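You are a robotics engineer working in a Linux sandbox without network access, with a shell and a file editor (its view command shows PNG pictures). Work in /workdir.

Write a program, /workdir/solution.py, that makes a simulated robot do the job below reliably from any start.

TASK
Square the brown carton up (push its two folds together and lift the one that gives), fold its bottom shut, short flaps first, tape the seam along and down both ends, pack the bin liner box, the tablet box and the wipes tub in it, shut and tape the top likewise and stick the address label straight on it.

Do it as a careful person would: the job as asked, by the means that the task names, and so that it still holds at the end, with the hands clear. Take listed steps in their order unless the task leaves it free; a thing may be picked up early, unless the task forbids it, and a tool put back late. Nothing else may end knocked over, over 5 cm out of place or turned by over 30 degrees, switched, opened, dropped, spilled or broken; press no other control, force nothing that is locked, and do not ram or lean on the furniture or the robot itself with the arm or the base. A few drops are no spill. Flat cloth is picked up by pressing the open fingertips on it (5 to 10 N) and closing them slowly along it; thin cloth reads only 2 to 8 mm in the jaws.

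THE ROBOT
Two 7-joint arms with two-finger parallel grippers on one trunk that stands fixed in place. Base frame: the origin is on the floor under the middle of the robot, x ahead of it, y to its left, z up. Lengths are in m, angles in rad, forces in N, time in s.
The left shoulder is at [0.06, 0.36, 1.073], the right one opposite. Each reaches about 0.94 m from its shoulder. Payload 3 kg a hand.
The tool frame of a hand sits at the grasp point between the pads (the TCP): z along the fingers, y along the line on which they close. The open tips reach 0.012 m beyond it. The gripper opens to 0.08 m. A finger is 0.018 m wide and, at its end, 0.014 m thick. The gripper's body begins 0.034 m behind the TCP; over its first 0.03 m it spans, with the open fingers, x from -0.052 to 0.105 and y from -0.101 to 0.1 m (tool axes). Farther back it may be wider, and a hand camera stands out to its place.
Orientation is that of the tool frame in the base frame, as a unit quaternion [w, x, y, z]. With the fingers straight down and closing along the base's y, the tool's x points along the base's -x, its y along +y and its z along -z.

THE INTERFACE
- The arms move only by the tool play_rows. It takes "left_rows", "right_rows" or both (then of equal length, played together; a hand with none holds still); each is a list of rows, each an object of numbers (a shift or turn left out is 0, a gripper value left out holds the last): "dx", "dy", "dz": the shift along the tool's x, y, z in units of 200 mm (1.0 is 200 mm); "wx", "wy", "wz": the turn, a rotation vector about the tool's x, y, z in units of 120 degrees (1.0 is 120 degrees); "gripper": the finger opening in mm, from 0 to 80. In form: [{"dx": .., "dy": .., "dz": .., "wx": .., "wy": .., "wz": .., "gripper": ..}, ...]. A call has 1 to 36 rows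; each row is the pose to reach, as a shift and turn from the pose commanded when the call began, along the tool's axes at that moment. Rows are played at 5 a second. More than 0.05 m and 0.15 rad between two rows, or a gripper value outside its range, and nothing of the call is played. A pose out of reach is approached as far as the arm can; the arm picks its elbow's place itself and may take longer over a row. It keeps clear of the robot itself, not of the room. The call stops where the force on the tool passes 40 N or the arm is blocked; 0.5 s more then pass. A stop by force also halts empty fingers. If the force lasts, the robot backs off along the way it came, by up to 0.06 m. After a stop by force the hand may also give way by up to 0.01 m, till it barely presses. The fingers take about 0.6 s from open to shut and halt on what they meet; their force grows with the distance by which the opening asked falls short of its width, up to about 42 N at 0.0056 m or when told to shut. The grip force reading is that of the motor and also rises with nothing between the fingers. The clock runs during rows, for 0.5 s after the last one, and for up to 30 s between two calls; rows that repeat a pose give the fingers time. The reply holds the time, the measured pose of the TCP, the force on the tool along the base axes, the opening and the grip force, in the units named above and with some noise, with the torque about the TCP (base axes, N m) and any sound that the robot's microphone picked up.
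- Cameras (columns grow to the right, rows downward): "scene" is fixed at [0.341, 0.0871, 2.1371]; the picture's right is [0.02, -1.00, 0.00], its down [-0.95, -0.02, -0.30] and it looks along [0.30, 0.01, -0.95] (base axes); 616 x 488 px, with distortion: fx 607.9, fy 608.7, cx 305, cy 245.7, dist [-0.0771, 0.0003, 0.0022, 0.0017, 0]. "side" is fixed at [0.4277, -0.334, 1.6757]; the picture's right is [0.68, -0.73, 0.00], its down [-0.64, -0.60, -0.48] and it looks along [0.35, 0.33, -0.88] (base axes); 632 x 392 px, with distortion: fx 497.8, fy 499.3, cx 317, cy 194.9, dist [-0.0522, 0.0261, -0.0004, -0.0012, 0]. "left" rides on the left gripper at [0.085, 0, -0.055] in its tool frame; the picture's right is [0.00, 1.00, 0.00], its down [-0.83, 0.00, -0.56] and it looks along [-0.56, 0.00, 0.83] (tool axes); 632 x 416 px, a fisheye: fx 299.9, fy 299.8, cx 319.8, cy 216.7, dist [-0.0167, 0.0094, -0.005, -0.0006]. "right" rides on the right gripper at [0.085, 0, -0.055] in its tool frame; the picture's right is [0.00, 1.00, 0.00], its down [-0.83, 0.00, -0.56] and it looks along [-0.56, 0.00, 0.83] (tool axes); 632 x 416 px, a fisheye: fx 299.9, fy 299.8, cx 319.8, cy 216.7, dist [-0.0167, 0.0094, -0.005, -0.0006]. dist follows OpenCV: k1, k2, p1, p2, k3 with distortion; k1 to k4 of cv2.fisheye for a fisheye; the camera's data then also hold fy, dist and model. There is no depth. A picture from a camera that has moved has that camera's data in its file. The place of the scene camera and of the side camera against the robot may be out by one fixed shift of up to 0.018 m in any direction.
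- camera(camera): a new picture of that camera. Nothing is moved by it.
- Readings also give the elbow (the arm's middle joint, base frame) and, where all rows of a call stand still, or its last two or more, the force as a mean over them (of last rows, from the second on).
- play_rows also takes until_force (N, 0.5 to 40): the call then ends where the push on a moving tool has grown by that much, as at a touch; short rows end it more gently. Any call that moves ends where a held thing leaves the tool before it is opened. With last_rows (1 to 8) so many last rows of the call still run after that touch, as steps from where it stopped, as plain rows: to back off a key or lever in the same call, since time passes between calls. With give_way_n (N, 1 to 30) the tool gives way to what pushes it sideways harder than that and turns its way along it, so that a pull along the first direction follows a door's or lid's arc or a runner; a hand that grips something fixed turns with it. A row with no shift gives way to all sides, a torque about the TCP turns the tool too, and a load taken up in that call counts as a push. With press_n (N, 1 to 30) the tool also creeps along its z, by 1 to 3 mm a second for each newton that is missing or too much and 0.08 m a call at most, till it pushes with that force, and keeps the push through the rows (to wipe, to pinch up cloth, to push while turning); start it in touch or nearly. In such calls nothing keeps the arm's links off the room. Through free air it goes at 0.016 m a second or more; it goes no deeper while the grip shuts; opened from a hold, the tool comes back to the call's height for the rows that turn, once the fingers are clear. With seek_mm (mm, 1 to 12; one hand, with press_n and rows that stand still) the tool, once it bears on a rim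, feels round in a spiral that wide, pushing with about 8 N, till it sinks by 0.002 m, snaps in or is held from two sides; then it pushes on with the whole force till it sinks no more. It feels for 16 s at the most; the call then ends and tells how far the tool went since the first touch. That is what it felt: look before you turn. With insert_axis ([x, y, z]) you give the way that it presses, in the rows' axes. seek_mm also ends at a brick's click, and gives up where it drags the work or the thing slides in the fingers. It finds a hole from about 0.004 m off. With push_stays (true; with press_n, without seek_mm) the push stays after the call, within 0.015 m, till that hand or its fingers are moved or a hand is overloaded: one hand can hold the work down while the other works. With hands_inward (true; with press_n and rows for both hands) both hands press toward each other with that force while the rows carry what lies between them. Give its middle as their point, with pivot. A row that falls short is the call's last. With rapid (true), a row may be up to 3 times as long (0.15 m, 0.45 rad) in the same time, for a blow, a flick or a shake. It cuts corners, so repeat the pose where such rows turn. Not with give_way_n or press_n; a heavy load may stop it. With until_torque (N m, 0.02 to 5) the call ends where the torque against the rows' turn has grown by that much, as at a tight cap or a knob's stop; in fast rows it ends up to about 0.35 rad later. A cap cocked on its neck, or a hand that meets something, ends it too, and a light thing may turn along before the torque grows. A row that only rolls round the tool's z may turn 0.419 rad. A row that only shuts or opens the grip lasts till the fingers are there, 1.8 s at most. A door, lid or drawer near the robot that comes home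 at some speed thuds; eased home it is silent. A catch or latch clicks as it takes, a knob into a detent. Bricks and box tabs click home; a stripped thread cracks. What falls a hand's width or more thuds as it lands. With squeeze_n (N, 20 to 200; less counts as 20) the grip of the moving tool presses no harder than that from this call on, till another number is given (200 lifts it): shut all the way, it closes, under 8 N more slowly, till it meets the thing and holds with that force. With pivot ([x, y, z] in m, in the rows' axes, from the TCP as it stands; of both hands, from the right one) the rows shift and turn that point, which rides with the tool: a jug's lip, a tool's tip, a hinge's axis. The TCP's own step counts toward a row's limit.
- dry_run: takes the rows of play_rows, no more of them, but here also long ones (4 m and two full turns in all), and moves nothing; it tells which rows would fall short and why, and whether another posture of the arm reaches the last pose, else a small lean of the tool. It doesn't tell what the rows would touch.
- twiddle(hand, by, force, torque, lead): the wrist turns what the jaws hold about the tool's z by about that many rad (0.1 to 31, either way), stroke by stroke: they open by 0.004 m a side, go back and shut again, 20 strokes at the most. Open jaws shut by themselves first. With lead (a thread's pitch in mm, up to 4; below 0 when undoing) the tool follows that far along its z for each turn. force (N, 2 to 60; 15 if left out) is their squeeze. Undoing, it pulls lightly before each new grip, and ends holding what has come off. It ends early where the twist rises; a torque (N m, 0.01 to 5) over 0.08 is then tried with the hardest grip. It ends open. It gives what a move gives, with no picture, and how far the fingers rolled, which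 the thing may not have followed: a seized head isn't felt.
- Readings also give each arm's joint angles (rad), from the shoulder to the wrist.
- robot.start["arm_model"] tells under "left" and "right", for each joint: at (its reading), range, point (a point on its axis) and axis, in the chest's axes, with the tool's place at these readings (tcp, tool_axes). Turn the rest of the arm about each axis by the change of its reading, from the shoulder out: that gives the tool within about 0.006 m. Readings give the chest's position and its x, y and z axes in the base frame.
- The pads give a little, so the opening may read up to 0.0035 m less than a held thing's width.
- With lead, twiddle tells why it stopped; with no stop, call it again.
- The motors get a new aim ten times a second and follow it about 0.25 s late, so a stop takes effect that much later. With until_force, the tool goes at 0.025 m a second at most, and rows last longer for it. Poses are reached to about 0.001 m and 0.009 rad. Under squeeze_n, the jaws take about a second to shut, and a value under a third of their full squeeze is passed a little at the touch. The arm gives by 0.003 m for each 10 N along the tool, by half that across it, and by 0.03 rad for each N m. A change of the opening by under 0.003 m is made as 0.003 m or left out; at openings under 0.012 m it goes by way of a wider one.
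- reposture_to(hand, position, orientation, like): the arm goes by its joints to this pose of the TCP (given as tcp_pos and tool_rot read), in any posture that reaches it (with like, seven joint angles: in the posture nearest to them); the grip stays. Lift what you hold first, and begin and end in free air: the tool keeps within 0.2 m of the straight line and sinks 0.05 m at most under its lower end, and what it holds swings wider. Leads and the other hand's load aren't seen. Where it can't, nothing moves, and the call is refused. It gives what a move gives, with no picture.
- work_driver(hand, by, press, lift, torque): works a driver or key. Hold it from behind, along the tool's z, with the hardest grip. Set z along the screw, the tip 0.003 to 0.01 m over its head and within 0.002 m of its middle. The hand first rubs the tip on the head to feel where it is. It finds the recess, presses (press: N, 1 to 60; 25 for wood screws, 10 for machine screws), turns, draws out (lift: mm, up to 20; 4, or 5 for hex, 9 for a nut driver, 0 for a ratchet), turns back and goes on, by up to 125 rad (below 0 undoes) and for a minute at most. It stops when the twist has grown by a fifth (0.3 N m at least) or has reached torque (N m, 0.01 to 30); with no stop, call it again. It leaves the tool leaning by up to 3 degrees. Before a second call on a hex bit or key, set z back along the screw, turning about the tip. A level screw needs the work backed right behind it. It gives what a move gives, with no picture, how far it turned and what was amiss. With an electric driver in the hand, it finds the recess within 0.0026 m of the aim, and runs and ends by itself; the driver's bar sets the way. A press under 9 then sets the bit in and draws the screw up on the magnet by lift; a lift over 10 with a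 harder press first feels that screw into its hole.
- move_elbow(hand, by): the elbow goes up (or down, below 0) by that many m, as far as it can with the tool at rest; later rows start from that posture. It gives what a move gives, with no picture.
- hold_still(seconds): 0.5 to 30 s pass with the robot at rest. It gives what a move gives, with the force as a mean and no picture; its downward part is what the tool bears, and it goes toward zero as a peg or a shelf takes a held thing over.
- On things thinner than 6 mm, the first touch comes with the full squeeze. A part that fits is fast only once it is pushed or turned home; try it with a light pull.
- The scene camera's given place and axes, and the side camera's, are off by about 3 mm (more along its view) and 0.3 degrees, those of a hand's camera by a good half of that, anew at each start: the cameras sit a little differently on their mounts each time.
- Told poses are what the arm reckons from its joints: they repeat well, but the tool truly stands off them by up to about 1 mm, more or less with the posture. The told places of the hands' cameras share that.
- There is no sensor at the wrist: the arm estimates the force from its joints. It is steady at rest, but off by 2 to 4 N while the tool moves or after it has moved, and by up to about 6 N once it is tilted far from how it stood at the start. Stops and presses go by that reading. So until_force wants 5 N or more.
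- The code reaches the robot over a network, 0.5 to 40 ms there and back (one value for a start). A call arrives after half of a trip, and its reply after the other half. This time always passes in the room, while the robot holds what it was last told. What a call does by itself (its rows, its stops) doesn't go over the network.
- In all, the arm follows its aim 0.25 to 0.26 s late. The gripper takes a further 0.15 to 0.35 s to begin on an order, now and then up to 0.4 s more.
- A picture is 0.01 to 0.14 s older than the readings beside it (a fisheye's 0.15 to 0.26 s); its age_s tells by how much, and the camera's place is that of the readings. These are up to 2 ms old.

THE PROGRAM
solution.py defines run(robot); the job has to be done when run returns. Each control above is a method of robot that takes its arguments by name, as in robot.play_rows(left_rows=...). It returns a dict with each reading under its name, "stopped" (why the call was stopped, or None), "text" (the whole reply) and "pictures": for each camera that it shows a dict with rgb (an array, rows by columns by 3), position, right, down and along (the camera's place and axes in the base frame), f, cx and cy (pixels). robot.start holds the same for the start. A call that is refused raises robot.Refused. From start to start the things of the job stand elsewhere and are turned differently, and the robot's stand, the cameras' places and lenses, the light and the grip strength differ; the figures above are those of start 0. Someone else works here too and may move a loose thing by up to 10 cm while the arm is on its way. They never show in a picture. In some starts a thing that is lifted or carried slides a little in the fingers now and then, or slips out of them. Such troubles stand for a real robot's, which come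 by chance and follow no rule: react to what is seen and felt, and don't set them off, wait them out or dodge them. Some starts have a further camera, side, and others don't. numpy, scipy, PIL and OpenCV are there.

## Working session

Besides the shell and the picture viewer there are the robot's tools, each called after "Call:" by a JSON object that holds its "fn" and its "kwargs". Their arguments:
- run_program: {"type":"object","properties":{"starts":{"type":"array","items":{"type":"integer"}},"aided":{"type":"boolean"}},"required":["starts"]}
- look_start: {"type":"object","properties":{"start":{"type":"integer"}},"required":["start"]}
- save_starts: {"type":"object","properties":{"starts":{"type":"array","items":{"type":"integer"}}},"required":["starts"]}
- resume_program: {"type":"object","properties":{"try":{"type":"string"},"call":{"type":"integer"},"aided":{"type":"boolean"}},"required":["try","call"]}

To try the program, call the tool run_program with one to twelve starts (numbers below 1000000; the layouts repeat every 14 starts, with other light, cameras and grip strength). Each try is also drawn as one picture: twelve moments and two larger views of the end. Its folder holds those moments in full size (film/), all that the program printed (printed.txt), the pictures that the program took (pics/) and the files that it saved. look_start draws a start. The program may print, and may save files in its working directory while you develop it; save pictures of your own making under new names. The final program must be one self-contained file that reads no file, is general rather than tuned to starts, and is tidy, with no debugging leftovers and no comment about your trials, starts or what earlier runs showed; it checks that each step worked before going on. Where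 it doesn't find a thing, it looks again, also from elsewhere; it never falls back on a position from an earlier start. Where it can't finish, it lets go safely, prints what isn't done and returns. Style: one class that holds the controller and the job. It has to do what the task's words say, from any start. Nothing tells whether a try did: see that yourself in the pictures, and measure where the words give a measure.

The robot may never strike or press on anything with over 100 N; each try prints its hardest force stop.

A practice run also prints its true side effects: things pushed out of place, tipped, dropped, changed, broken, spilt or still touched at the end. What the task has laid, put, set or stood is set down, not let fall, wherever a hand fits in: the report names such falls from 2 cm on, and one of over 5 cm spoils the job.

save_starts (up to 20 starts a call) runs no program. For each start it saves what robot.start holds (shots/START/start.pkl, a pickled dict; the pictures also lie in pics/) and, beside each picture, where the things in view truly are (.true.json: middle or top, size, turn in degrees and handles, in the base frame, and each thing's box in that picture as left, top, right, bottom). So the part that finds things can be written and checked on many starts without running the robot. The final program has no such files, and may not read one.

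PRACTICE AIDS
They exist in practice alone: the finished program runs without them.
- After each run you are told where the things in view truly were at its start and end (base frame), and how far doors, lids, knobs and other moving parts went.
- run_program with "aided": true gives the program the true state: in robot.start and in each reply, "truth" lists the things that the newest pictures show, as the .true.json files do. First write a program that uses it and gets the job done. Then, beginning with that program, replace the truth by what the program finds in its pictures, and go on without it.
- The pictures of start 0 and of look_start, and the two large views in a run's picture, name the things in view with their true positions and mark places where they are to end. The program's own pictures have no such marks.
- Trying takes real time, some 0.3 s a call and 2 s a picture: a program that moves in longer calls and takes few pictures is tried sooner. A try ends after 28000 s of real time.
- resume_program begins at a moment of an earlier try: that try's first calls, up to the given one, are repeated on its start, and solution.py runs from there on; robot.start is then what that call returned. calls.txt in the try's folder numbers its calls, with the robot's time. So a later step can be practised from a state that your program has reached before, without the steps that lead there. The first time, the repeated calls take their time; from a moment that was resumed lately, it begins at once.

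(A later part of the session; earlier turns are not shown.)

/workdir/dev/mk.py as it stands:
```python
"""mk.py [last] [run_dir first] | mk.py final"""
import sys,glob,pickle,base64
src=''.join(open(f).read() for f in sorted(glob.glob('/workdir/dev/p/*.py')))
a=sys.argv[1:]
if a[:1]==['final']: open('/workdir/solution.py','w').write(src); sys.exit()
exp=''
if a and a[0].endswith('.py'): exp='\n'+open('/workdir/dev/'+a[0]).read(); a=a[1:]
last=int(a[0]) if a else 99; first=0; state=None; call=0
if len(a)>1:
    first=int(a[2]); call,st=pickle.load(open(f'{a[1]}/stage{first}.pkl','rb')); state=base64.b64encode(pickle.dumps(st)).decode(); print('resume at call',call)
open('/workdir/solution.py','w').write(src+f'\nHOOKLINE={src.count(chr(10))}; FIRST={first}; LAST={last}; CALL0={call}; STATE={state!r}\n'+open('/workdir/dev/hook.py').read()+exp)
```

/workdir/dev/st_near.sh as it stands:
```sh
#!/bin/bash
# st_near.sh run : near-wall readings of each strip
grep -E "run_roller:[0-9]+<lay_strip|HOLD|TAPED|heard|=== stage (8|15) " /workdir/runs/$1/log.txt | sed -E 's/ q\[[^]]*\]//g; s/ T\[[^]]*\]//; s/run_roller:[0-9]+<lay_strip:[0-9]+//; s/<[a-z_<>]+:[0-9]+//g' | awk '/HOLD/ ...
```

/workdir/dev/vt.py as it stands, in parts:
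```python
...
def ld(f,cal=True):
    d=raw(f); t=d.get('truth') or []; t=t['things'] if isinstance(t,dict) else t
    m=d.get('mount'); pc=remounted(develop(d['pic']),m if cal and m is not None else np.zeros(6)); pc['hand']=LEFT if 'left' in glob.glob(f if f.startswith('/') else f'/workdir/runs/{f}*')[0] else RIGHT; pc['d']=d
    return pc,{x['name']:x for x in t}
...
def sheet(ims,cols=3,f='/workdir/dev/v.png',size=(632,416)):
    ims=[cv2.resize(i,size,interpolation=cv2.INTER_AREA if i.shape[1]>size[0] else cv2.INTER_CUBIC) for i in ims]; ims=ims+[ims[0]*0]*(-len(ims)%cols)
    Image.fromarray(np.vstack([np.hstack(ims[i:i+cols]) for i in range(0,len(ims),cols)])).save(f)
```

Call:
{"fn": "resume_program", "kwargs": {"try": "082_start85", "call": 274, "aided": true}}

```text
start 85: the program ran to its end; ended at 827 s after 60 calls; force stops 0; side effects: none; picture: runs/083_start85/film.png
truly, at the start (base frame, m): brown carton middle [0.74, 0.025, 0.752], turned -90.0 degrees; bin liner box middle [0.655, 0.329, 0.772], turned 119.0 degrees; brown carton inside top [0.695, 0.025, 0.828], turned -90.0 degrees; tablet box middle [0.798, 0.194, 0.775], turned -126.0 degrees; wipes tub middle [0.719, 0.227, 0.785], turned 177.0 degrees; address label middle [0.875, 0.31, 0.825], turned -90.0 degrees; brown carton back bottom flap middle [0.651, -0.125, 0.761], turned to 0.0 degrees (shut 90.0, open 0.0); brown carton right bottom flap middle [0.655, -0.16, 0.754], turned to -0.0 degrees (shut 90.0, open 0.0); brown carton back wall middle [0.74, -0.125, 0.761], turned to 178.0 degrees (shut 90.0, open 0.0); brown carton right wall middle [0.74, -0.161, 0.754], turned to 2.0 degrees (shut 90.0, open 0.0); brown carton front bottom flap middle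 [0.651, 0.025, 0.752], turned to 0.0 degrees (shut 90.0, open 0.0); brown carton left bottom flap middle [0.655, 0.06, 0.758], turned to 0.0 degrees (shut 90.0, open 0.0); brown carton left wall middle [0.74, 0.06, 0.758], turned to 2.0 degrees (shut 90.0, open 0.0); brown carton back top flap middle [0.829, -0.125, 0.761], turned to 0.0 degrees (shut 90.0, open 0.0); brown carton right top flap middle [0.825, -0.16, 0.754], turned to -0.0 degrees (shut 90.0, open 0.0); red tape gun middle [0.749, -0.386, 0.779], turned 10.0 degrees
truly, at the end (base frame, m): brown carton middle [0.67, -0.169, 0.802], turned -179.0 degrees; address label middle [0.875, 0.31, 0.825], turned -90.0 degrees; brown carton front top flap middle [0.669, -0.13, 0.853], turned to 90.2 degrees (shut 90.0, open 0.0); brown carton right top flap middle [0.591, -0.092, 0.849], turned to 89.9 degrees (shut 90.0, open 0.0); brown carton left top flap middle [0.739, -0.092, 0.849], turned to 89.9 degrees (shut 90.0, open 0.0); brown carton back top flap middle [0.661, -0.053, 0.853], turned to 90.2 degrees (shut 90.0, open 0.0); brown carton back wall middle [0.66, -0.015, 0.802], turned to 92.4 degrees (shut 90.0, open 0.0); red tape gun middle [0.753, -0.385, 0.779], turned 11.0 degrees; brown carton right wall middle [0.553, -0.094, 0.802], turned to 87.6 degrees (shut 90.0, open 0.0); label feeder middle [0.901, 0.31, 0.787], turned -90.0 degrees; brown carton left wall middle [0.777, -0.089, 0.802], turned to 87.6 degrees (shut 90.0, open 0.0); brown carton front bottom flap middle [0.669, -0.13, 0.752], turned to 90.0 degrees (shut 90.0, open 0.0); brown carton left bottom flap middle [0.739, -0.092, 0.755], turned to 89.7 degrees (shut 90.0, open 0.0)
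truly, parts that move: brown carton back bottom flap turns from 90 (shut) to 0 (open) degrees: 0 at the start, 0 to 90.3 on the way, 90 at the end; brown carton right bottom flap turns from 90 (shut) to 0 (open) degrees: -0 at the start, -0 to 90 on the way, 89.7 at the end; brown carton back wall turns from 90 (shut) to 0 (open) degrees: 178 at the start, 92.2 to 178 on the way, 92.4 at the end; brown carton right wall turns from 90 (shut) to 0 (open) degrees: 2 at the start, 2 to 87.6 on the way, 87.6 at the end; brown carton front bottom flap turns from 90 (shut) to 0 (open) degrees: 0 at the start, 0 to 90.3 on the way, 90 at the end; brown carton left bottom flap turns from 90 (shut) to 0 (open) degrees: 0 at the start, 0 to 90 on the way, 89.7 at the end; brown carton left wall turns from 90 (shut) to 0 (open) degrees: 2 at the start, 2 to 87.8 on the way, 87.6 at the end; brown carton back top flap turns from 90 (shut) to 0 (open) degrees: 0 at the start, -74.6 to 90.3 on the way, 90.2 at the end
The carton is packed, taped and labelled.
```

```bash
cd /workdir/dev; ./st_near.sh 083_start85 | sed -E 's/\|l //g; s/\|r //g; s/ T\[[^]]*\]//g' | cut -c1-215; grep -E "TAPED" ../runs/083_start85/log.txt; grep "pic right seam" ../runs/083_start85/log.txt ../runs/080_start85/log.txt | sed 's/.*runs.//' | cut -c1-30 | (head -2; tail -2)
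```

```text
[58.0 -1.3 1.2]  [647 -37 870] F[3.6 3.2 10.1] [366 -97 879] F[-11.0 -1.3 -3.2] w21.8 g38 [647 -37 870] F[2.4 3.2 10.5] [449 -96 967] F[-5.0 0.2 -5.4] w22.1 g38 rip, snap True 0.58
   TAPED True [0.28 0.58 0.62 0.32]
   TAPED True [0.42 0.73 0.74 0.42]
   TAPED True [0.31 0.48 0.44 0.30]
083_start85/log.txt:331 pic ri
083_start85/log.txt:333 pic ri
```

```bash
cd /workdir/dev
n=($(grep "pic right seam" ../runs/080_start79/log.txt | tail -2 | cut -d' ' -f1)); cat > v_tmp.py <<EOF
from vt import *
ims=[ld(f)[0]['rgb'][110:330,190:450] for f in ('080_start79/c${n[0]}','083_start85/c331')]+[ld('083_start85/c333')[0]['rgb'][130:350,130:390]]
sheet(ims,3,size=(390,330))
EOF
python3 v_tmp.py
```

```text
(no output)
```

View /workdir/dev/v.png

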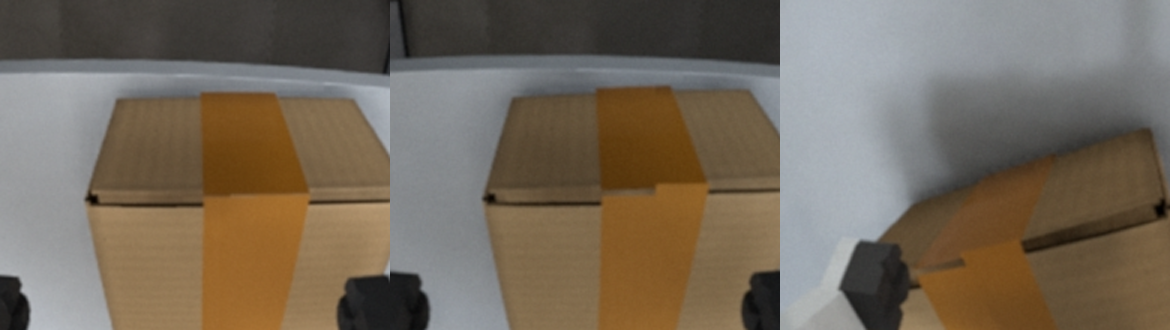

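```bash
cd /workdir/dev; python3 mk.py
```

```text
(no output)
```

Call:
{"fn": "run_program", "kwargs": {"starts": [89,90,91,92,93,94,95,96], "aided": true}}

```text
start 89: the program ran to its end; ended at 943 s after 386 calls; force stops 0; side effects: none; picture: runs/084_start89/film.png
truly, at the start (base frame, m): brown carton middle [0.705, 0.005, 0.752], turned -93.0 degrees; bin liner box middle [0.695, 0.293, 0.772], turned 153.0 degrees; brown carton inside top [0.661, 0.008, 0.828], turned -93.0 degrees; tablet box middle [0.928, 0.144, 0.775], turned 61.0 degrees; wipes tub middle [0.607, 0.204, 0.785], turned -92.0 degrees; address label middle [0.857, 0.331, 0.825], turned -60.0 degrees; brown carton back bottom flap middle [0.608, -0.14, 0.761], turned to 0.0 degrees (shut 90.0, open 0.0); brown carton back wall middle [0.697, -0.145, 0.761], turned to 178.0 degrees (shut 90.0, open 0.0); brown carton right bottom flap middle [0.61, -0.175, 0.754], turned to -0.0 degrees (shut 90.0, open 0.0); brown carton right wall middle [0.695, -0.18, 0.754], turned to 2.0 degrees (shut 90.0, open 0.0); brown carton front bottom flap middle [0.617, 0.01, 0.752], turned to 0.0 degrees (shut 90.0, open 0.0); brown carton back top flap middle [0.786, -0.15, 0.761], turned to 0.0 degrees (shut 90.0, open 0.0); brown carton left bottom flap middle [0.623, 0.045, 0.758], turned to 0.0 degrees (shut 90.0, open 0.0); brown carton left wall middle [0.707, 0.04, 0.758], turned to 2.0 degrees (shut 90.0, open 0.0); brown carton right top flap middle [0.78, -0.184, 0.754], turned to -0.0 degrees (shut 90.0, open 0.0); brown carton front top flap middle [0.794, 0.0, 0.752], turned to 0.0 degrees (shut 90.0, open 0.0)
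truly, at the end (base frame, m): brown carton middle [0.667, -0.131, 0.802], turned -178.0 degrees; bin liner box middle [0.599, -0.069, 0.78], turned 92.0 degrees; brown carton inside top [0.665, -0.054, 0.758], turned -178.0 degrees; tablet box middle [0.673, -0.083, 0.778], turned 91.0 degrees; address label middle [0.653, -0.017, 0.855], turned -88.0 degrees; brown carton back top flap middle [0.66, -0.016, 0.853], turned to 90.2 degrees (shut 90.0, open 0.0); brown carton front top flap middle [0.666, -0.093, 0.853], turned to 90.2 degrees (shut 90.0, open 0.0); brown carton back wall middle [0.658, 0.022, 0.802], turned to 91.5 degrees (shut 90.0, open 0.0); brown carton left top flap middle [0.737, -0.053, 0.849], turned to 89.9 degrees (shut 90.0, open 0.0); brown carton right top flap middle [0.589, -0.056, 0.849], turned to 89.9 degrees (shut 90.0, open 0.0); brown carton left wall middle [0.775, -0.05, 0.802], turned to 88.5 degrees (shut 90.0, open 0.0); brown carton back bottom flap middle [0.66, -0.016, 0.752], turned to 90.0 degrees (shut 90.0, open 0.0); brown carton right wall middle [0.551, -0.058, 0.802], turned to 88.5 degrees (shut 90.0, open 0.0); brown carton front bottom flap middle [0.666, -0.093, 0.752], turned to 90.0 degrees (shut 90.0, open 0.0); brown carton left bottom flap middle [0.737, -0.053, 0.755], turned to 89.7 degrees (shut 90.0, open 0.0); red tape gun middle [0.759, -0.413, 0.779], turned 26.0 degrees
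truly, parts that move: brown carton back bottom flap turns from 90 (shut) to 0 (open) degrees: 0 at the start, -75.6 to 90.3 on the way, 90 at the end; brown carton back wall turns from 90 (shut) to 0 (open) degrees: 178 at the start, 46 to 178 on the way, 91.5 at the end; brown carton right bottom flap turns from 90 (shut) to 0 (open) degrees: -0 at the start, -0 to 106.7 on the way, 89.7 at the end; brown carton right wall turns from 90 (shut) to 0 (open) degrees: 2 at the start, 2 to 134 on the way, 88.5 at the end; brown carton front bottom flap turns from 90 (shut) to 0 (open) degrees: 0 at the start, -74.8 to 90.3 on the way, 90 at the end; brown carton back top flap turns from 90 (shut) to 0 (open) degrees: 0 at the start, -74.8 to 90.3 on the way, 90.2 at the end; brown carton left bottom flap turns from 90 (shut) to 0 (open) degrees: 0 at the start, 0 to 106.5 on the way, 89.7 at the end; brown carton left wall turns from 90 (shut) to 0 (open) degrees: 2 at the start, 2 to 134 on the way, 88.5 at the end
The carton is packed, taped and labelled.

start 90: the program ran to its end; ended at 894 s after 362 calls; force stops 0; side effects: none; picture: runs/084_start90/film.png
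truly, at the start (base frame, m): brown carton middle [0.646, 0.1, 0.752], turned -79.0 degrees; bin liner box middle [0.703, 0.341, 0.772], turned 162.0 degrees; brown carton inside top [0.603, 0.092, 0.828], turned -79.0 degrees; tablet box middle [0.812, 0.156, 0.775], turned -143.0 degrees; wipes tub middle [0.591, 0.268, 0.785], turned -71.0 degrees; address label middle [0.832, 0.295, 0.825], turned -81.0 degrees; brown carton back bottom flap middle [0.587, -0.063, 0.761], turned to 0.0 degrees (shut 90.0, open 0.0); brown carton right bottom flap middle [0.597, -0.097, 0.754], turned to -0.0 degrees (shut 90.0, open 0.0); brown carton back wall middle [0.674, -0.047, 0.761], turned to 178.0 degrees (shut 90.0, open 0.0); brown carton right wall middle [0.681, -0.082, 0.754], turned to 2.0 degrees (shut 90.0, open 0.0); brown carton front bottom flap middle [0.559, 0.084, 0.752], turned to 0.0 degrees (shut 90.0, open 0.0); brown carton left bottom flap middle [0.556, 0.119, 0.758], turned to 0.0 degrees (shut 90.0, open 0.0); brown carton back top flap middle [0.762, -0.03, 0.761], turned to 0.0 degrees (shut 90.0, open 0.0); brown carton right top flap middle [0.764, -0.066, 0.754], turned to -0.0 degrees (shut 90.0, open 0.0); brown carton left wall middle [0.64, 0.135, 0.758], turned to 2.0 degrees (shut 90.0, open 0.0)
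truly, at the end (base frame, m): brown carton middle [0.668, -0.172, 0.802], turned -178.0 degrees; bin liner box middle [0.602, -0.108, 0.78], turned 93.0 degrees; brown carton inside top [0.664, -0.095, 0.758], turned -178.0 degrees; tablet box middle [0.675, -0.121, 0.778], turned 93.0 degrees; wipes tub middle [0.661, -0.055, 0.789], turned 22.0 degrees; address label middle [0.655, -0.058, 0.855], turned -87.0 degrees; brown carton back top flap middle [0.66, -0.056, 0.853], turned to 90.2 degrees (shut 90.0, open 0.0); brown carton front top flap middle [0.666, -0.133, 0.853], turned to 90.2 degrees (shut 90.0, open 0.0); brown carton back wall middle [0.659, -0.018, 0.802], turned to 91.0 degrees (shut 90.0, open 0.0); brown carton left top flap middle [0.737, -0.092, 0.849], turned to 89.9 degrees (shut 90.0, open 0.0); brown carton right top flap middle [0.59, -0.097, 0.849], turned to 89.9 degrees (shut 90.0, open 0.0); brown carton left wall middle [0.775, -0.09, 0.802], turned to 89.0 degrees (shut 90.0, open 0.0); brown carton right wall middle [0.551, -0.099, 0.802], turned to 89.0 degrees (shut 90.0, open 0.0); brown carton back bottom flap middle [0.66, -0.056, 0.752], turned to 90.0 degrees (shut 90.0, open 0.0); brown carton front bottom flap middle [0.666, -0.133, 0.752], turned to 90.0 degrees (shut 90.0, open 0.0); brown carton left bottom flap middle [0.737, -0.092, 0.755], turned to 89.7 degrees (shut 90.0, open 0.0)
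truly, parts that move: brown carton back bottom flap turns from 90 (shut) to 0 (open) degrees: 0 at the start, -73.6 to 90.3 on the way, 90 at the end; brown carton right bottom flap turns from 90 (shut) to 0 (open) degrees: -0 at the start, -0 to 108 on the way, 89.7 at the end; brown carton back wall turns from 90 (shut) to 0 (open) degrees: 178 at the start, 45.3 to 178 on the way, 91 at the end; brown carton right wall turns from 90 (shut) to 0 (open) degrees: 2 at the start, 2 to 134.7 on the way, 89 at the end; brown carton front bottom flap turns from 90 (shut) to 0 (open) degrees: 0 at the start, -74.5 to 90.3 on the way, 90 at the end; brown carton left bottom flap turns from 90 (shut) to 0 (open) degrees: 0 at the start, 0 to 106.7 on the way, 89.7 at the end; brown carton back top flap turns from 90 (shut) to 0 (open) degrees: 0 at the start, -73.6 to 90.3 on the way, 90.2 at the end; brown carton right top flap turns from 90 (shut) to 0 (open) degrees: -0 at the start, -0 to 107.7 on the way, 89.9 at the end
The carton is packed, taped and labelled.

start 91: the program ran to its end; ended at 935 s after 388 calls; force stops 0; side effects: none; picture: runs/084_start91/film.png
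truly, at the start (base frame, m): brown carton middle [0.722, 0.032, 0.752], turned -96.0 degrees; bin liner box middle [0.742, 0.263, 0.772], turned -175.0 degrees; brown carton inside top [0.678, 0.037, 0.828], turned -96.0 degrees; tablet box middle [0.892, 0.251, 0.775], turned 127.0 degrees; wipes tub middle [0.637, 0.224, 0.785], turned 139.0 degrees; address label middle [0.775, 0.393, 0.825], turned -63.0 degrees; brown carton back bottom flap middle [0.617, -0.107, 0.761], turned to 0.0 degrees (shut 90.0, open 0.0); brown carton right bottom flap middle [0.618, -0.143, 0.754], turned to -0.0 degrees (shut 90.0, open 0.0); brown carton back wall middle [0.706, -0.117, 0.761], turned to 178.0 degrees (shut 90.0, open 0.0); brown carton right wall middle [0.702, -0.152, 0.754], turned to 2.0 degrees (shut 90.0, open 0.0); label feeder middle [0.798, 0.405, 0.787], turned -63.0 degrees; brown carton front bottom flap middle [0.634, 0.042, 0.752], turned to 0.0 degrees (shut 90.0, open 0.0); brown carton left bottom flap middle [0.641, 0.076, 0.758], turned to 0.0 degrees (shut 90.0, open 0.0); brown carton back top flap middle [0.794, -0.127, 0.761], turned to 0.0 degrees (shut 90.0, open 0.0); brown carton right top flap middle [0.786, -0.161, 0.754], turned to -0.0 degrees (shut 90.0, open 0.0); brown carton left wall middle [0.726, 0.067, 0.758], turned to 2.0 degrees (shut 90.0, open 0.0)
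truly, at the end (base frame, m): brown carton middle [0.669, -0.134, 0.802], turned -178.0 degrees; bin liner box middle [0.603, -0.071, 0.78], turned 91.0 degrees; brown carton inside top [0.667, -0.057, 0.758], turned -178.0 degrees; tablet box middle [0.678, -0.089, 0.778], turned 91.0 degrees; wipes tub middle [0.665, -0.019, 0.789], turned -130.0 degrees; address label middle [0.657, -0.02, 0.855], turned -88.0 degrees; brown carton back top flap middle [0.663, -0.019, 0.853], turned to 90.2 degrees (shut 90.0, open 0.0); brown carton front top flap middle [0.668, -0.096, 0.853], turned to 90.2 degrees (shut 90.0, open 0.0); brown carton back wall middle [0.662, 0.02, 0.802], turned to 90.9 degrees (shut 90.0, open 0.0); brown carton right top flap middle [0.592, -0.059, 0.849], turned to 89.9 degrees (shut 90.0, open 0.0); brown carton left top flap middle [0.739, -0.055, 0.849], turned to 89.9 degrees (shut 90.0, open 0.0); brown carton right wall middle [0.554, -0.061, 0.802], turned to 89.1 degrees (shut 90.0, open 0.0); brown carton left wall middle [0.777, -0.054, 0.802], turned to 89.1 degrees (shut 90.0, open 0.0); brown carton back bottom flap middle [0.663, -0.019, 0.752], turned to 90.0 degrees (shut 90.0, open 0.0); brown carton front bottom flap middle [0.668, -0.096, 0.752], turned to 90.0 degrees (shut 90.0, open 0.0); brown carton right bottom flap middle [0.592, -0.059, 0.755], turned to 89.7 degrees (shut 90.0, open 0.0)
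truly, parts that move: brown carton back bottom flap turns from 90 (shut) to 0 (open) degrees: 0 at the start, -74 to 90.3 on the way, 90 at the end; brown carton right bottom flap turns from 90 (shut) to 0 (open) degrees: -0 at the start, -0 to 107.3 on the way, 89.7 at the end; brown carton back wall turns from 90 (shut) to 0 (open) degrees: 178 at the start, 45.1 to 178 on the way, 90.9 at the end; brown carton right wall turns from 90 (shut) to 0 (open) degrees: 2 at the start, 2 to 134.9 on the way, 89.1 at the end; brown carton front bottom flap turns from 90 (shut) to 0 (open) degrees: 0 at the start, -74.2 to 90.3 on the way, 90 at the end; brown carton left bottom flap turns from 90 (shut) to 0 (open) degrees: 0 at the start, 0 to 107.7 on the way, 89.7 at the end; brown carton back top flap turns from 90 (shut) to 0 (open) degrees: 0 at the start, -74.3 to 90.3 on the way, 90.2 at the end; brown carton right top flap turns from 90 (shut) to 0 (open) degrees: -0 at the start, -0 to 106.7 on the way, 89.9 at the end
The carton is packed, taped and labelled.

start 92: the program ran to its end; ended at 976 s after 400 calls; force stops 0; side effects: none; picture: runs/084_start92/film.png
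truly, at the start (base frame, m): brown carton middle [0.653, 0.035, 0.752], turned -91.0 degrees; bin liner box middle [0.627, 0.339, 0.772], turned -10.0 degrees; brown carton inside top [0.608, 0.035, 0.828], turned -91.0 degrees; tablet box middle [0.71, 0.445, 0.775], turned -8.0 degrees; wipes tub middle [0.618, 0.255, 0.785], turned -163.0 degrees; address label middle [0.791, 0.294, 0.825], turned -88.0 degrees; brown carton back wall middle [0.65, -0.115, 0.761], turned to 178.0 degrees (shut 90.0, open 0.0); brown carton back top flap middle [0.739, -0.116, 0.761], turned to 0.0 degrees (shut 90.0, open 0.0); brown carton left wall middle [0.653, 0.07, 0.758], turned to 2.0 degrees (shut 90.0, open 0.0); brown carton front top flap middle [0.741, 0.033, 0.752], turned to 0.0 degrees (shut 90.0, open 0.0); brown carton left top flap middle [0.738, 0.069, 0.758], turned to 0.0 degrees (shut 90.0, open 0.0); brown carton back bottom flap middle [0.562, -0.114, 0.761], turned to 0.0 degrees (shut 90.0, open 0.0); brown carton right wall middle [0.65, -0.15, 0.754], turned to 2.0 degrees (shut 90.0, open 0.0); brown carton front bottom flap middle [0.564, 0.036, 0.752], turned to 0.0 degrees (shut 90.0, open 0.0); brown carton right top flap middle [0.735, -0.151, 0.754], turned to -0.0 degrees (shut 90.0, open 0.0); brown carton left bottom flap middle [0.568, 0.071, 0.758], turned to 0.0 degrees (shut 90.0, open 0.0)
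truly, at the end (base frame, m): brown carton middle [0.664, -0.102, 0.802], turned -179.0 degrees; bin liner box middle [0.599, -0.036, 0.78], turned -89.0 degrees; brown carton inside top [0.663, -0.025, 0.758], turned -179.0 degrees; tablet box middle [0.672, -0.05, 0.778], turned -89.0 degrees; wipes tub middle [0.661, 0.02, 0.789], turned -134.0 degrees; address label middle [0.656, 0.014, 0.855], turned -89.0 degrees; brown carton back top flap middle [0.662, 0.014, 0.853], turned to 90.2 degrees (shut 90.0, open 0.0); brown carton front top flap middle [0.664, -0.063, 0.853], turned to 90.2 degrees (shut 90.0, open 0.0); brown carton back wall middle [0.661, 0.052, 0.802], turned to 90.4 degrees (shut 90.0, open 0.0); brown carton right top flap middle [0.589, -0.026, 0.849], turned to 89.9 degrees (shut 90.0, open 0.0); brown carton left top flap middle [0.736, -0.024, 0.849], turned to 89.9 degrees (shut 90.0, open 0.0); brown carton right wall middle [0.551, -0.026, 0.802], turned to 89.6 degrees (shut 90.0, open 0.0); brown carton back bottom flap middle [0.662, 0.014, 0.752], turned to 90.0 degrees (shut 90.0, open 0.0); brown carton left wall middle [0.775, -0.023, 0.802], turned to 89.6 degrees (shut 90.0, open 0.0); brown carton front bottom flap middle [0.664, -0.063, 0.752], turned to 90.0 degrees (shut 90.0, open 0.0); label feeder middle [0.817, 0.295, 0.787], turned -88.0 degrees
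truly, parts that move: brown carton back wall turns from 90 (shut) to 0 (open) degrees: 178 at the start, 45.9 to 178 on the way, 90.4 at the end; brown carton back top flap turns from 90 (shut) to 0 (open) degrees: 0 at the start, -74.5 to 90.3 on the way, 90.2 at the end; brown carton left wall turns from 90 (shut) to 0 (open) degrees: 2 at the start, 2 to 134.1 on the way, 89.6 at the end; brown carton front top flap turns from 90 (shut) to 0 (open) degrees: 0 at the start, -74.3 to 90.3 on the way, 90.2 at the end; brown carton left top flap turns from 90 (shut) to 0 (open) degrees: 0 at the start, 0 to 107.5 on the way, 89.9 at the end; brown carton back bottom flap turns from 90 (shut) to 0 (open) degrees: 0 at the start, -74.8 to 90.3 on the way, 90 at the end; brown carton right wall turns from 90 (shut) to 0 (open) degrees: 2 at the start, 2 to 134.1 on the way, 89.6 at the end; brown carton front bottom flap turns from 90 (shut) to 0 (open) degrees: 0 at the start, -74.9 to 90.3 on the way, 90 at the end
trouble in making room : the arm was stopped: stopped in row 5 (left hand): the held thing left the tool; the commanded pose is now the
trouble in packing the goods : the arm was stopped: stopped in row 5 (left hand): the held thing left the tool; the commanded pose is now the
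The carton is packed, taped and labelled.

start 93: the program ran to its end; ended at 911 s after 385 calls; force stops 0; side effects: none; picture: runs/084_start93/film.png
truly, at the start (base frame, m): brown carton middle [0.732, -0.021, 0.752], turned -92.0 degrees; bin liner box middle [0.76, 0.286, 0.772], turned -50.0 degrees; brown carton inside top [0.688, -0.019, 0.828], turned -92.0 degrees; tablet box middle [0.76, 0.159, 0.775], turned 72.0 degrees; wipes tub middle [0.586, 0.172, 0.785], turned -101.0 degrees; address label middle [0.935, 0.221, 0.825], turned -111.0 degrees; brown carton back bottom flap middle [0.637, -0.167, 0.761], turned to 0.0 degrees (shut 90.0, open 0.0); brown carton right bottom flap middle [0.64, -0.202, 0.754], turned to -0.0 degrees (shut 90.0, open 0.0); brown carton back wall middle [0.726, -0.171, 0.761], turned to 178.0 degrees (shut 90.0, open 0.0); brown carton right wall middle [0.725, -0.206, 0.754], turned to 2.0 degrees (shut 90.0, open 0.0); brown carton back top flap middle [0.815, -0.175, 0.761], turned to 0.0 degrees (shut 90.0, open 0.0); brown carton right top flap middle [0.809, -0.21, 0.754], turned to -0.0 degrees (shut 90.0, open 0.0); brown carton front bottom flap middle [0.644, -0.017, 0.752], turned to 0.0 degrees (shut 90.0, open 0.0); brown carton left bottom flap middle [0.649, 0.017, 0.758], turned to 0.0 degrees (shut 90.0, open 0.0); brown carton left wall middle [0.734, 0.014, 0.758], turned to 2.0 degrees (shut 90.0, open 0.0); brown carton front top flap middle [0.821, -0.025, 0.752], turned to 0.0 degrees (shut 90.0, open 0.0)
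truly, at the end (base frame, m): brown carton middle [0.665, -0.134, 0.802], turned -178.0 degrees; bin liner box middle [0.599, -0.072, 0.78], turned 92.0 degrees; brown carton inside top [0.663, -0.057, 0.758], turned -178.0 degrees; tablet box middle [0.673, -0.085, 0.778], turned 92.0 degrees; wipes tub middle [0.658, -0.016, 0.789], turned -15.0 degrees; address label middle [0.651, -0.022, 0.855], turned -88.0 degrees; brown carton back top flap middle [0.659, -0.019, 0.853], turned to 90.2 degrees (shut 90.0, open 0.0); brown carton front top flap middle [0.664, -0.096, 0.853], turned to 90.2 degrees (shut 90.0, open 0.0); brown carton back wall middle [0.657, 0.02, 0.802], turned to 91.3 degrees (shut 90.0, open 0.0); brown carton left top flap middle [0.735, -0.056, 0.849], turned to 89.9 degrees (shut 90.0, open 0.0); brown carton right top flap middle [0.588, -0.059, 0.849], turned to 89.9 degrees (shut 90.0, open 0.0); brown carton left wall middle [0.773, -0.054, 0.802], turned to 88.7 degrees (shut 90.0, open 0.0); brown carton right wall middle [0.549, -0.06, 0.802], turned to 88.7 degrees (shut 90.0, open 0.0); brown carton back bottom flap middle [0.659, -0.019, 0.752], turned to 90.0 degrees (shut 90.0, open 0.0); brown carton front bottom flap middle [0.664, -0.096, 0.752], turned to 90.0 degrees (shut 90.0, open 0.0); brown carton left bottom flap middle [0.735, -0.056, 0.755], turned to 89.7 degrees (shut 90.0, open 0.0)
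truly, parts that move: brown carton back bottom flap turns from 90 (shut) to 0 (open) degrees: 0 at the start, -74.9 to 90.3 on the way, 90 at the end; brown carton right bottom flap turns from 90 (shut) to 0 (open) degrees: -0 at the start, -0 to 108.5 on the way, 89.7 at the end; brown carton back wall turns from 90 (shut) to 0 (open) degrees: 178 at the start, 45.3 to 178 on the way, 91.3 at the end; brown carton right wall turns from 90 (shut) to 0 (open) degrees: 2 at the start, 2 to 134.7 on the way, 88.7 at the end; brown carton back top flap turns from 90 (shut) to 0 (open) degrees: 0 at the start, -74.7 to 90.3 on the way, 90.2 at the end; brown carton right top flap turns from 90 (shut) to 0 (open) degrees: -0 at the start, -0.5 to 108.1 on the way, 89.9 at the end; brown carton front bottom flap turns from 90 (shut) to 0 (open) degrees: 0 at the start, -76.3 to 90.3 on the way, 90 at the end; brown carton left bottom flap turns from 90 (shut) to 0 (open) degrees: 0 at the start, 0 to 107.8 on the way, 89.7 at the end
The carton is packed, taped and labelled.

start 94: the program ran to its end; ended at 949 s after 398 calls; force stops 0; side effects: none; picture: runs/084_start94/film.png
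truly, at the start (base frame, m): brown carton middle [0.668, -0.026, 0.752], turned -93.0 degrees; bin liner box middle [0.742, 0.334, 0.772], turned -53.0 degrees; brown carton inside top [0.623, -0.024, 0.828], turned -93.0 degrees; tablet box middle [0.717, 0.171, 0.775], turned -47.0 degrees; wipes tub middle [0.622, 0.192, 0.785], turned -139.0 degrees; address label middle [0.851, 0.253, 0.825], turned -91.0 degrees; brown carton back wall middle [0.66, -0.176, 0.761], turned to 178.0 degrees (shut 90.0, open 0.0); brown carton back bottom flap middle [0.571, -0.171, 0.761], turned to 0.0 degrees (shut 90.0, open 0.0); brown carton back top flap middle [0.748, -0.181, 0.761], turned to 0.0 degrees (shut 90.0, open 0.0); red tape gun middle [0.778, -0.41, 0.779], turned -1.0 degrees; brown carton front bottom flap middle [0.579, -0.022, 0.752], turned to 0.0 degrees (shut 90.0, open 0.0); brown carton left wall middle [0.67, 0.009, 0.758], turned to 2.0 degrees (shut 90.0, open 0.0); brown carton front top flap middle [0.756, -0.031, 0.752], turned to 0.0 degrees (shut 90.0, open 0.0); brown carton left bottom flap middle [0.585, 0.013, 0.758], turned to 0.0 degrees (shut 90.0, open 0.0); brown carton left top flap middle [0.754, 0.004, 0.758], turned to 0.0 degrees (shut 90.0, open 0.0)
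truly, at the end (base frame, m): brown carton middle [0.667, -0.133, 0.802], turned -178.0 degrees; bin liner box middle [0.6, -0.071, 0.78], turned 91.0 degrees; brown carton inside top [0.665, -0.057, 0.758], turned -178.0 degrees; tablet box middle [0.674, -0.084, 0.778], turned 92.0 degrees; wipes tub middle [0.66, -0.016, 0.789], turned -44.0 degrees; address label middle [0.653, -0.023, 0.855], turned -88.0 degrees; brown carton back top flap middle [0.657, -0.018, 0.853], turned to 89.9 degrees (shut 90.0, open 0.0); brown carton front top flap middle [0.666, -0.095, 0.853], turned to 89.9 degrees (shut 90.0, open 0.0); brown carton back wall middle [0.656, 0.02, 0.802], turned to 92.5 degrees (shut 90.0, open 0.0); brown carton right top flap middle [0.588, -0.057, 0.849], turned to 89.7 degrees (shut 90.0, open 0.0); brown carton left top flap middle [0.735, -0.056, 0.849], turned to 89.7 degrees (shut 90.0, open 0.0); brown carton right wall middle [0.55, -0.06, 0.802], turned to 87.5 degrees (shut 90.0, open 0.0); brown carton left wall middle [0.774, -0.053, 0.802], turned to 87.5 degrees (shut 90.0, open 0.0); brown carton front bottom flap middle [0.666, -0.095, 0.752], turned to 90.0 degrees (shut 90.0, open 0.0); brown carton back bottom flap middle [0.657, -0.018, 0.752], turned to 90.0 degrees (shut 90.0, open 0.0); brown carton left bottom flap middle [0.735, -0.056, 0.755], turned to 89.7 degrees (shut 90.0, open 0.0)
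truly, parts that move: brown carton back wall turns from 90 (shut) to 0 (open) degrees: 178 at the start, 45 to 178 on the way, 92.5 at the end; brown carton back bottom flap turns from 90 (shut) to 0 (open) degrees: 0 at the start, -74.4 to 90.3 on the way, 90 at the end; brown carton back top flap turns from 90 (shut) to 0 (open) degrees: 0 at the start, -75.7 to 90.3 on the way, 89.9 at the end; brown carton front bottom flap turns from 90 (shut) to 0 (open) degrees: 0 at the start, -75.9 to 90.3 on the way, 90 at the end; brown carton left wall turns from 90 (shut) to 0 (open) degrees: 2 at the start, 2 to 135 on the way, 87.5 at the end; brown carton front top flap turns from 90 (shut) to 0 (open) degrees: 0 at the start, -74.9 to 90.3 on the way, 89.9 at the end; brown carton left bottom flap turns from 90 (shut) to 0 (open) degrees: 0 at the start, 0 to 107.7 on the way, 89.7 at the end; brown carton left top flap turns from 90 (shut) to 0 (open) degrees: 0 at the start, 0 to 108.8 on the way, 89.7 at the end
The carton is packed, taped and labelled.

start 95: the program ran to its end; ended at 872 s after 354 calls; force stops 0; side effects: none; picture: runs/084_start95/film.png
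truly, at the start (base frame, m): brown carton middle [0.683, 0.018, 0.752], turned -90.0 degrees; bin liner box middle [0.695, 0.217, 0.772], turned -25.0 degrees; brown carton inside top [0.639, 0.019, 0.828], turned -90.0 degrees; tablet box middle [0.757, 0.425, 0.775], turned -90.0 degrees; wipes tub middle [0.592, 0.198, 0.785], turned 127.0 degrees; address label middle [0.875, 0.31, 0.825], turned -90.0 degrees; brown carton back bottom flap middle [0.594, -0.131, 0.761], turned to 0.0 degrees (shut 90.0, open 0.0); brown carton front bottom flap middle [0.595, 0.019, 0.752], turned to 0.0 degrees (shut 90.0, open 0.0); brown carton right bottom flap middle [0.597, -0.166, 0.754], turned to -0.0 degrees (shut 90.0, open 0.0); brown carton left bottom flap middle [0.599, 0.054, 0.758], turned to 0.0 degrees (shut 90.0, open 0.0); brown carton back wall middle [0.683, -0.131, 0.761], turned to 178.0 degrees (shut 90.0, open 0.0); brown carton right wall middle [0.682, -0.167, 0.754], turned to 2.0 degrees (shut 90.0, open 0.0); brown carton left wall middle [0.684, 0.054, 0.758], turned to 2.0 degrees (shut 90.0, open 0.0); brown carton back top flap middle [0.771, -0.132, 0.761], turned to 0.0 degrees (shut 90.0, open 0.0); brown carton right top flap middle [0.767, -0.167, 0.754], turned to -0.0 degrees (shut 90.0, open 0.0); brown carton front top flap middle [0.772, 0.018, 0.752], turned to 0.0 degrees (shut 90.0, open 0.0)
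truly, at the end (base frame, m): brown carton middle [0.666, -0.168, 0.802], turned -178.0 degrees; bin liner box middle [0.599, -0.107, 0.78], turned 92.0 degrees; brown carton inside top [0.663, -0.091, 0.758], turned -178.0 degrees; tablet box middle [0.673, -0.119, 0.778], turned -88.0 degrees; wipes tub middle [0.661, -0.05, 0.789], turned -138.0 degrees; address label middle [0.652, -0.054, 0.855], turned -88.0 degrees; brown carton front top flap middle [0.665, -0.13, 0.853], turned to 90.2 degrees (shut 90.0, open 0.0); brown carton back top flap middle [0.658, -0.053, 0.853], turned to 90.2 degrees (shut 90.0, open 0.0); brown carton back wall middle [0.657, -0.015, 0.802], turned to 91.5 degrees (shut 90.0, open 0.0); brown carton right top flap middle [0.588, -0.093, 0.849], turned to 89.9 degrees (shut 90.0, open 0.0); brown carton left top flap middle [0.735, -0.09, 0.849], turned to 89.9 degrees (shut 90.0, open 0.0); red tape gun middle [0.752, -0.381, 0.779], turned 11.0 degrees; brown carton right wall middle [0.55, -0.095, 0.802], turned to 88.5 degrees (shut 90.0, open 0.0); brown carton left wall middle [0.773, -0.087, 0.802], turned to 88.5 degrees (shut 90.0, open 0.0); brown carton front bottom flap middle [0.665, -0.13, 0.752], turned to 90.0 degrees (shut 90.0, open 0.0); brown carton back bottom flap middle [0.658, -0.053, 0.752], turned to 90.0 degrees (shut 90.0, open 0.0)
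truly, parts that move: brown carton back bottom flap turns from 90 (shut) to 0 (open) degrees: 0 at the start, -73.9 to 90.3 on the way, 90 at the end; brown carton front bottom flap turns from 90 (shut) to 0 (open) degrees: 0 at the start, -75.7 to 90.3 on the way, 90 at the end; brown carton right bottom flap turns from 90 (shut) to 0 (open) degrees: -0 at the start, -0 to 108.1 on the way, 89.7 at the end; brown carton left bottom flap turns from 90 (shut) to 0 (open) degrees: 0 at the start, -0.9 to 107.8 on the way, 89.7 at the end; brown carton back wall turns from 90 (shut) to 0 (open) degrees: 178 at the start, 45.4 to 178 on the way, 91.5 at the end; brown carton right wall turns from 90 (shut) to 0 (open) degrees: 2 at the start, 2 to 134.6 on the way, 88.5 at the end; brown carton left wall turns from 90 (shut) to 0 (open) degrees: 2 at the start, 2 to 134.6 on the way, 88.5 at the end; brown carton back top flap turns from 90 (shut) to 0 (open) degrees: 0 at the start, -74.7 to 90.3 on the way, 90.2 at the end
The carton is packed, taped and labelled.

start 96: the program ran to its end; ended at 1054 s after 456 calls; force stops 0; side effects: none; picture: runs/084_start96/film.png
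truly, at the start (base frame, m): brown carton middle [0.688, 0.049, 0.752], turned -94.0 degrees; bin liner box middle [0.84, 0.412, 0.772], turned -102.0 degrees; brown carton inside top [0.643, 0.052, 0.828], turned -94.0 degrees; tablet box middle [0.767, 0.232, 0.775], turned -97.0 degrees; wipes tub middle [0.628, 0.227, 0.785], turned -112.0 degrees; address label middle [0.917, 0.241, 0.825], turned -97.0 degrees; brown carton back bottom flap middle [0.589, -0.094, 0.761], turned to 0.0 degrees (shut 90.0, open 0.0); brown carton back wall middle [0.677, -0.1, 0.761], turned to 178.0 degrees (shut 90.0, open 0.0); brown carton back top flap middle [0.766, -0.106, 0.761], turned to 0.0 degrees (shut 90.0, open 0.0); brown carton left bottom flap middle [0.605, 0.09, 0.758], turned to 0.0 degrees (shut 90.0, open 0.0); brown carton left wall middle [0.69, 0.084, 0.758], turned to 2.0 degrees (shut 90.0, open 0.0); brown carton front bottom flap middle [0.599, 0.055, 0.752], turned to 0.0 degrees (shut 90.0, open 0.0); brown carton front top flap middle [0.776, 0.043, 0.752], turned to 0.0 degrees (shut 90.0, open 0.0); brown carton left top flap middle [0.775, 0.078, 0.758], turned to 0.0 degrees (shut 90.0, open 0.0); red tape gun middle [0.789, -0.383, 0.779], turned 6.0 degrees; label feeder middle [0.943, 0.238, 0.787], turned -97.0 degrees
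truly, at the end (base frame, m): brown carton middle [0.664, -0.135, 0.802], turned -179.0 degrees; bin liner box middle [0.599, -0.074, 0.78], turned 91.0 degrees; brown carton inside top [0.662, -0.059, 0.758], turned -179.0 degrees; tablet box middle [0.674, -0.086, 0.778], turned -88.0 degrees; wipes tub middle [0.662, -0.017, 0.789], turned -21.0 degrees; address label middle [0.652, -0.023, 0.855], turned -89.0 degrees; brown carton back top flap middle [0.661, -0.02, 0.853], turned to 90.0 degrees (shut 90.0, open 0.0); brown carton front top flap middle [0.663, -0.097, 0.853], turned to 90.0 degrees (shut 90.0, open 0.0); brown carton back wall middle [0.66, 0.018, 0.802], turned to 90.1 degrees (shut 90.0, open 0.0); brown carton right top flap middle [0.588, -0.061, 0.849], turned to 89.7 degrees (shut 90.0, open 0.0); brown carton left top flap middle [0.736, -0.057, 0.849], turned to 89.7 degrees (shut 90.0, open 0.0); brown carton right wall middle [0.55, -0.061, 0.802], turned to 89.9 degrees (shut 90.0, open 0.0); brown carton left wall middle [0.774, -0.056, 0.802], turned to 89.9 degrees (shut 90.0, open 0.0); brown carton front bottom flap middle [0.663, -0.097, 0.752], turned to 90.0 degrees (shut 90.0, open 0.0); brown carton back bottom flap middle [0.661, -0.02, 0.752], turned to 90.0 degrees (shut 90.0, open 0.0); red tape gun middle [0.789, -0.382, 0.779], turned 7.0 degrees
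truly, parts that move: brown carton back bottom flap turns from 90 (shut) to 0 (open) degrees: 0 at the start, -75.7 to 90.3 on the way, 90 at the end; brown carton back wall turns from 90 (shut) to 0 (open) degrees: 178 at the start, 45.1 to 178 on the way, 90.1 at the end; brown carton back top flap turns from 90 (shut) to 0 (open) degrees: 0 at the start, -74.4 to 90.3 on the way, 90 at the end; brown carton left bottom flap turns from 90 (shut) to 0 (open) degrees: 0 at the start, 0 to 107.5 on the way, 89.7 at the end; brown carton left wall turns from 90 (shut) to 0 (open) degrees: 2 at the start, 2 to 134.9 on the way, 89.9 at the end; brown carton front bottom flap turns from 90 (shut) to 0 (open) degrees: 0 at the start, -75.5 to 90.3 on the way, 90 at the end; brown carton front top flap turns from 90 (shut) to 0 (open) degrees: 0 at the start, -74.4 to 90.3 on the way, 90 at the end; brown carton left top flap turns from 90 (shut) to 0 (open) degrees: 0 at the start, 0 to 108.1 on the way, 89.7 at the end
trouble in taping the bottom : the arm was stopped: stopped in row 13 (right hand): the held thing left the tool; the commanded pose is now t
trouble in packing the goods : the arm was stopped: stopped in row 4 (left hand): the held thing left the tool; the commanded pose is now the
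The carton is packed, taped and labelled.
```

```bash
cd /workdir/dev; ls; wc -l p/*.py; cat mk.py; ls /workdir; ls /workdir/runs 2>/dev/null | tail -12
```

```text
a.py
col.py
ctl.py
data
ds.py
e1.py
ed.py
fake.py
gl.sh
hook.py
kin.py
last.sh
lg.sh
lib.py
m.py
m0.png
m1.png
m2.png
mk.py
mk.sh
mont.py
p
pl.sh
st_far.py
st_fit.py
st_lat.py
st_near.sh
t.py
t_cal.py
t_cov.py
t_gun.py
t_gun2.py
t_hold.py
t_ik.py
t_lab.py
t_pk.py
t_r.py
t_r2.py
t_slot.py
t_st.py
t_st2.py
t_tab.py
t_tub.py
top.py
u.py
v.png
v_tmp.py
vt.py
x_drop.py
x_edge.py
x_edge2.py
x_goods.py
x_label.py
x_look.py
x_near.py
x_rec.py
x_snap.py
x_wall.py
  482 p/a_head.py
  220 p/b_ctl.py
  142 p/c_goods.py
  175 p/d_square.py
   93 p/e_flaps.py
  222 p/f_tape.py
   71 p/g_label.py
   60 p/z_run.py
 1465 total
"""mk.py [last] [run_dir first] | mk.py final"""
import sys,glob,pickle,base64
src=''.join(open(f).read() for f in sorted(glob.glob('/workdir/dev/p/*.py')))
a=sys.argv[1:]
if a[:1]==['final']: open('/workdir/solution.py','w').write(src); sys.exit()
exp=''
if a and a[0].endswith('.py'): exp='\n'+open('/workdir/dev/'+a[0]).read(); a=a[1:]
last=int(a[0]) if a else 99; first=0; state=None; call=0
if len(a)>1:
    first=int(a[2]); call,st=pickle.load(open(f'{a[1]}/stage{first}.pkl','rb')); state=base64.b64encode(pickle.dumps(st)).decode(); print('resume at call',call)
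open('/workdir/solution.py','w').write(src+f'\nHOOKLINE={src.count(chr(10))}; FIRST={first}; LAST={last}; CALL0={call}; STATE={state!r}\n'+open('/workdir/dev/hook.py').read()+exp)
dev
pics
runs
shots
solution.py
start0
080_start88
081_start85
082_start85
083_start85
084_start89
084_start90
084_start91
084_start92
084_start93
084_start94
084_start95
084_start96
```

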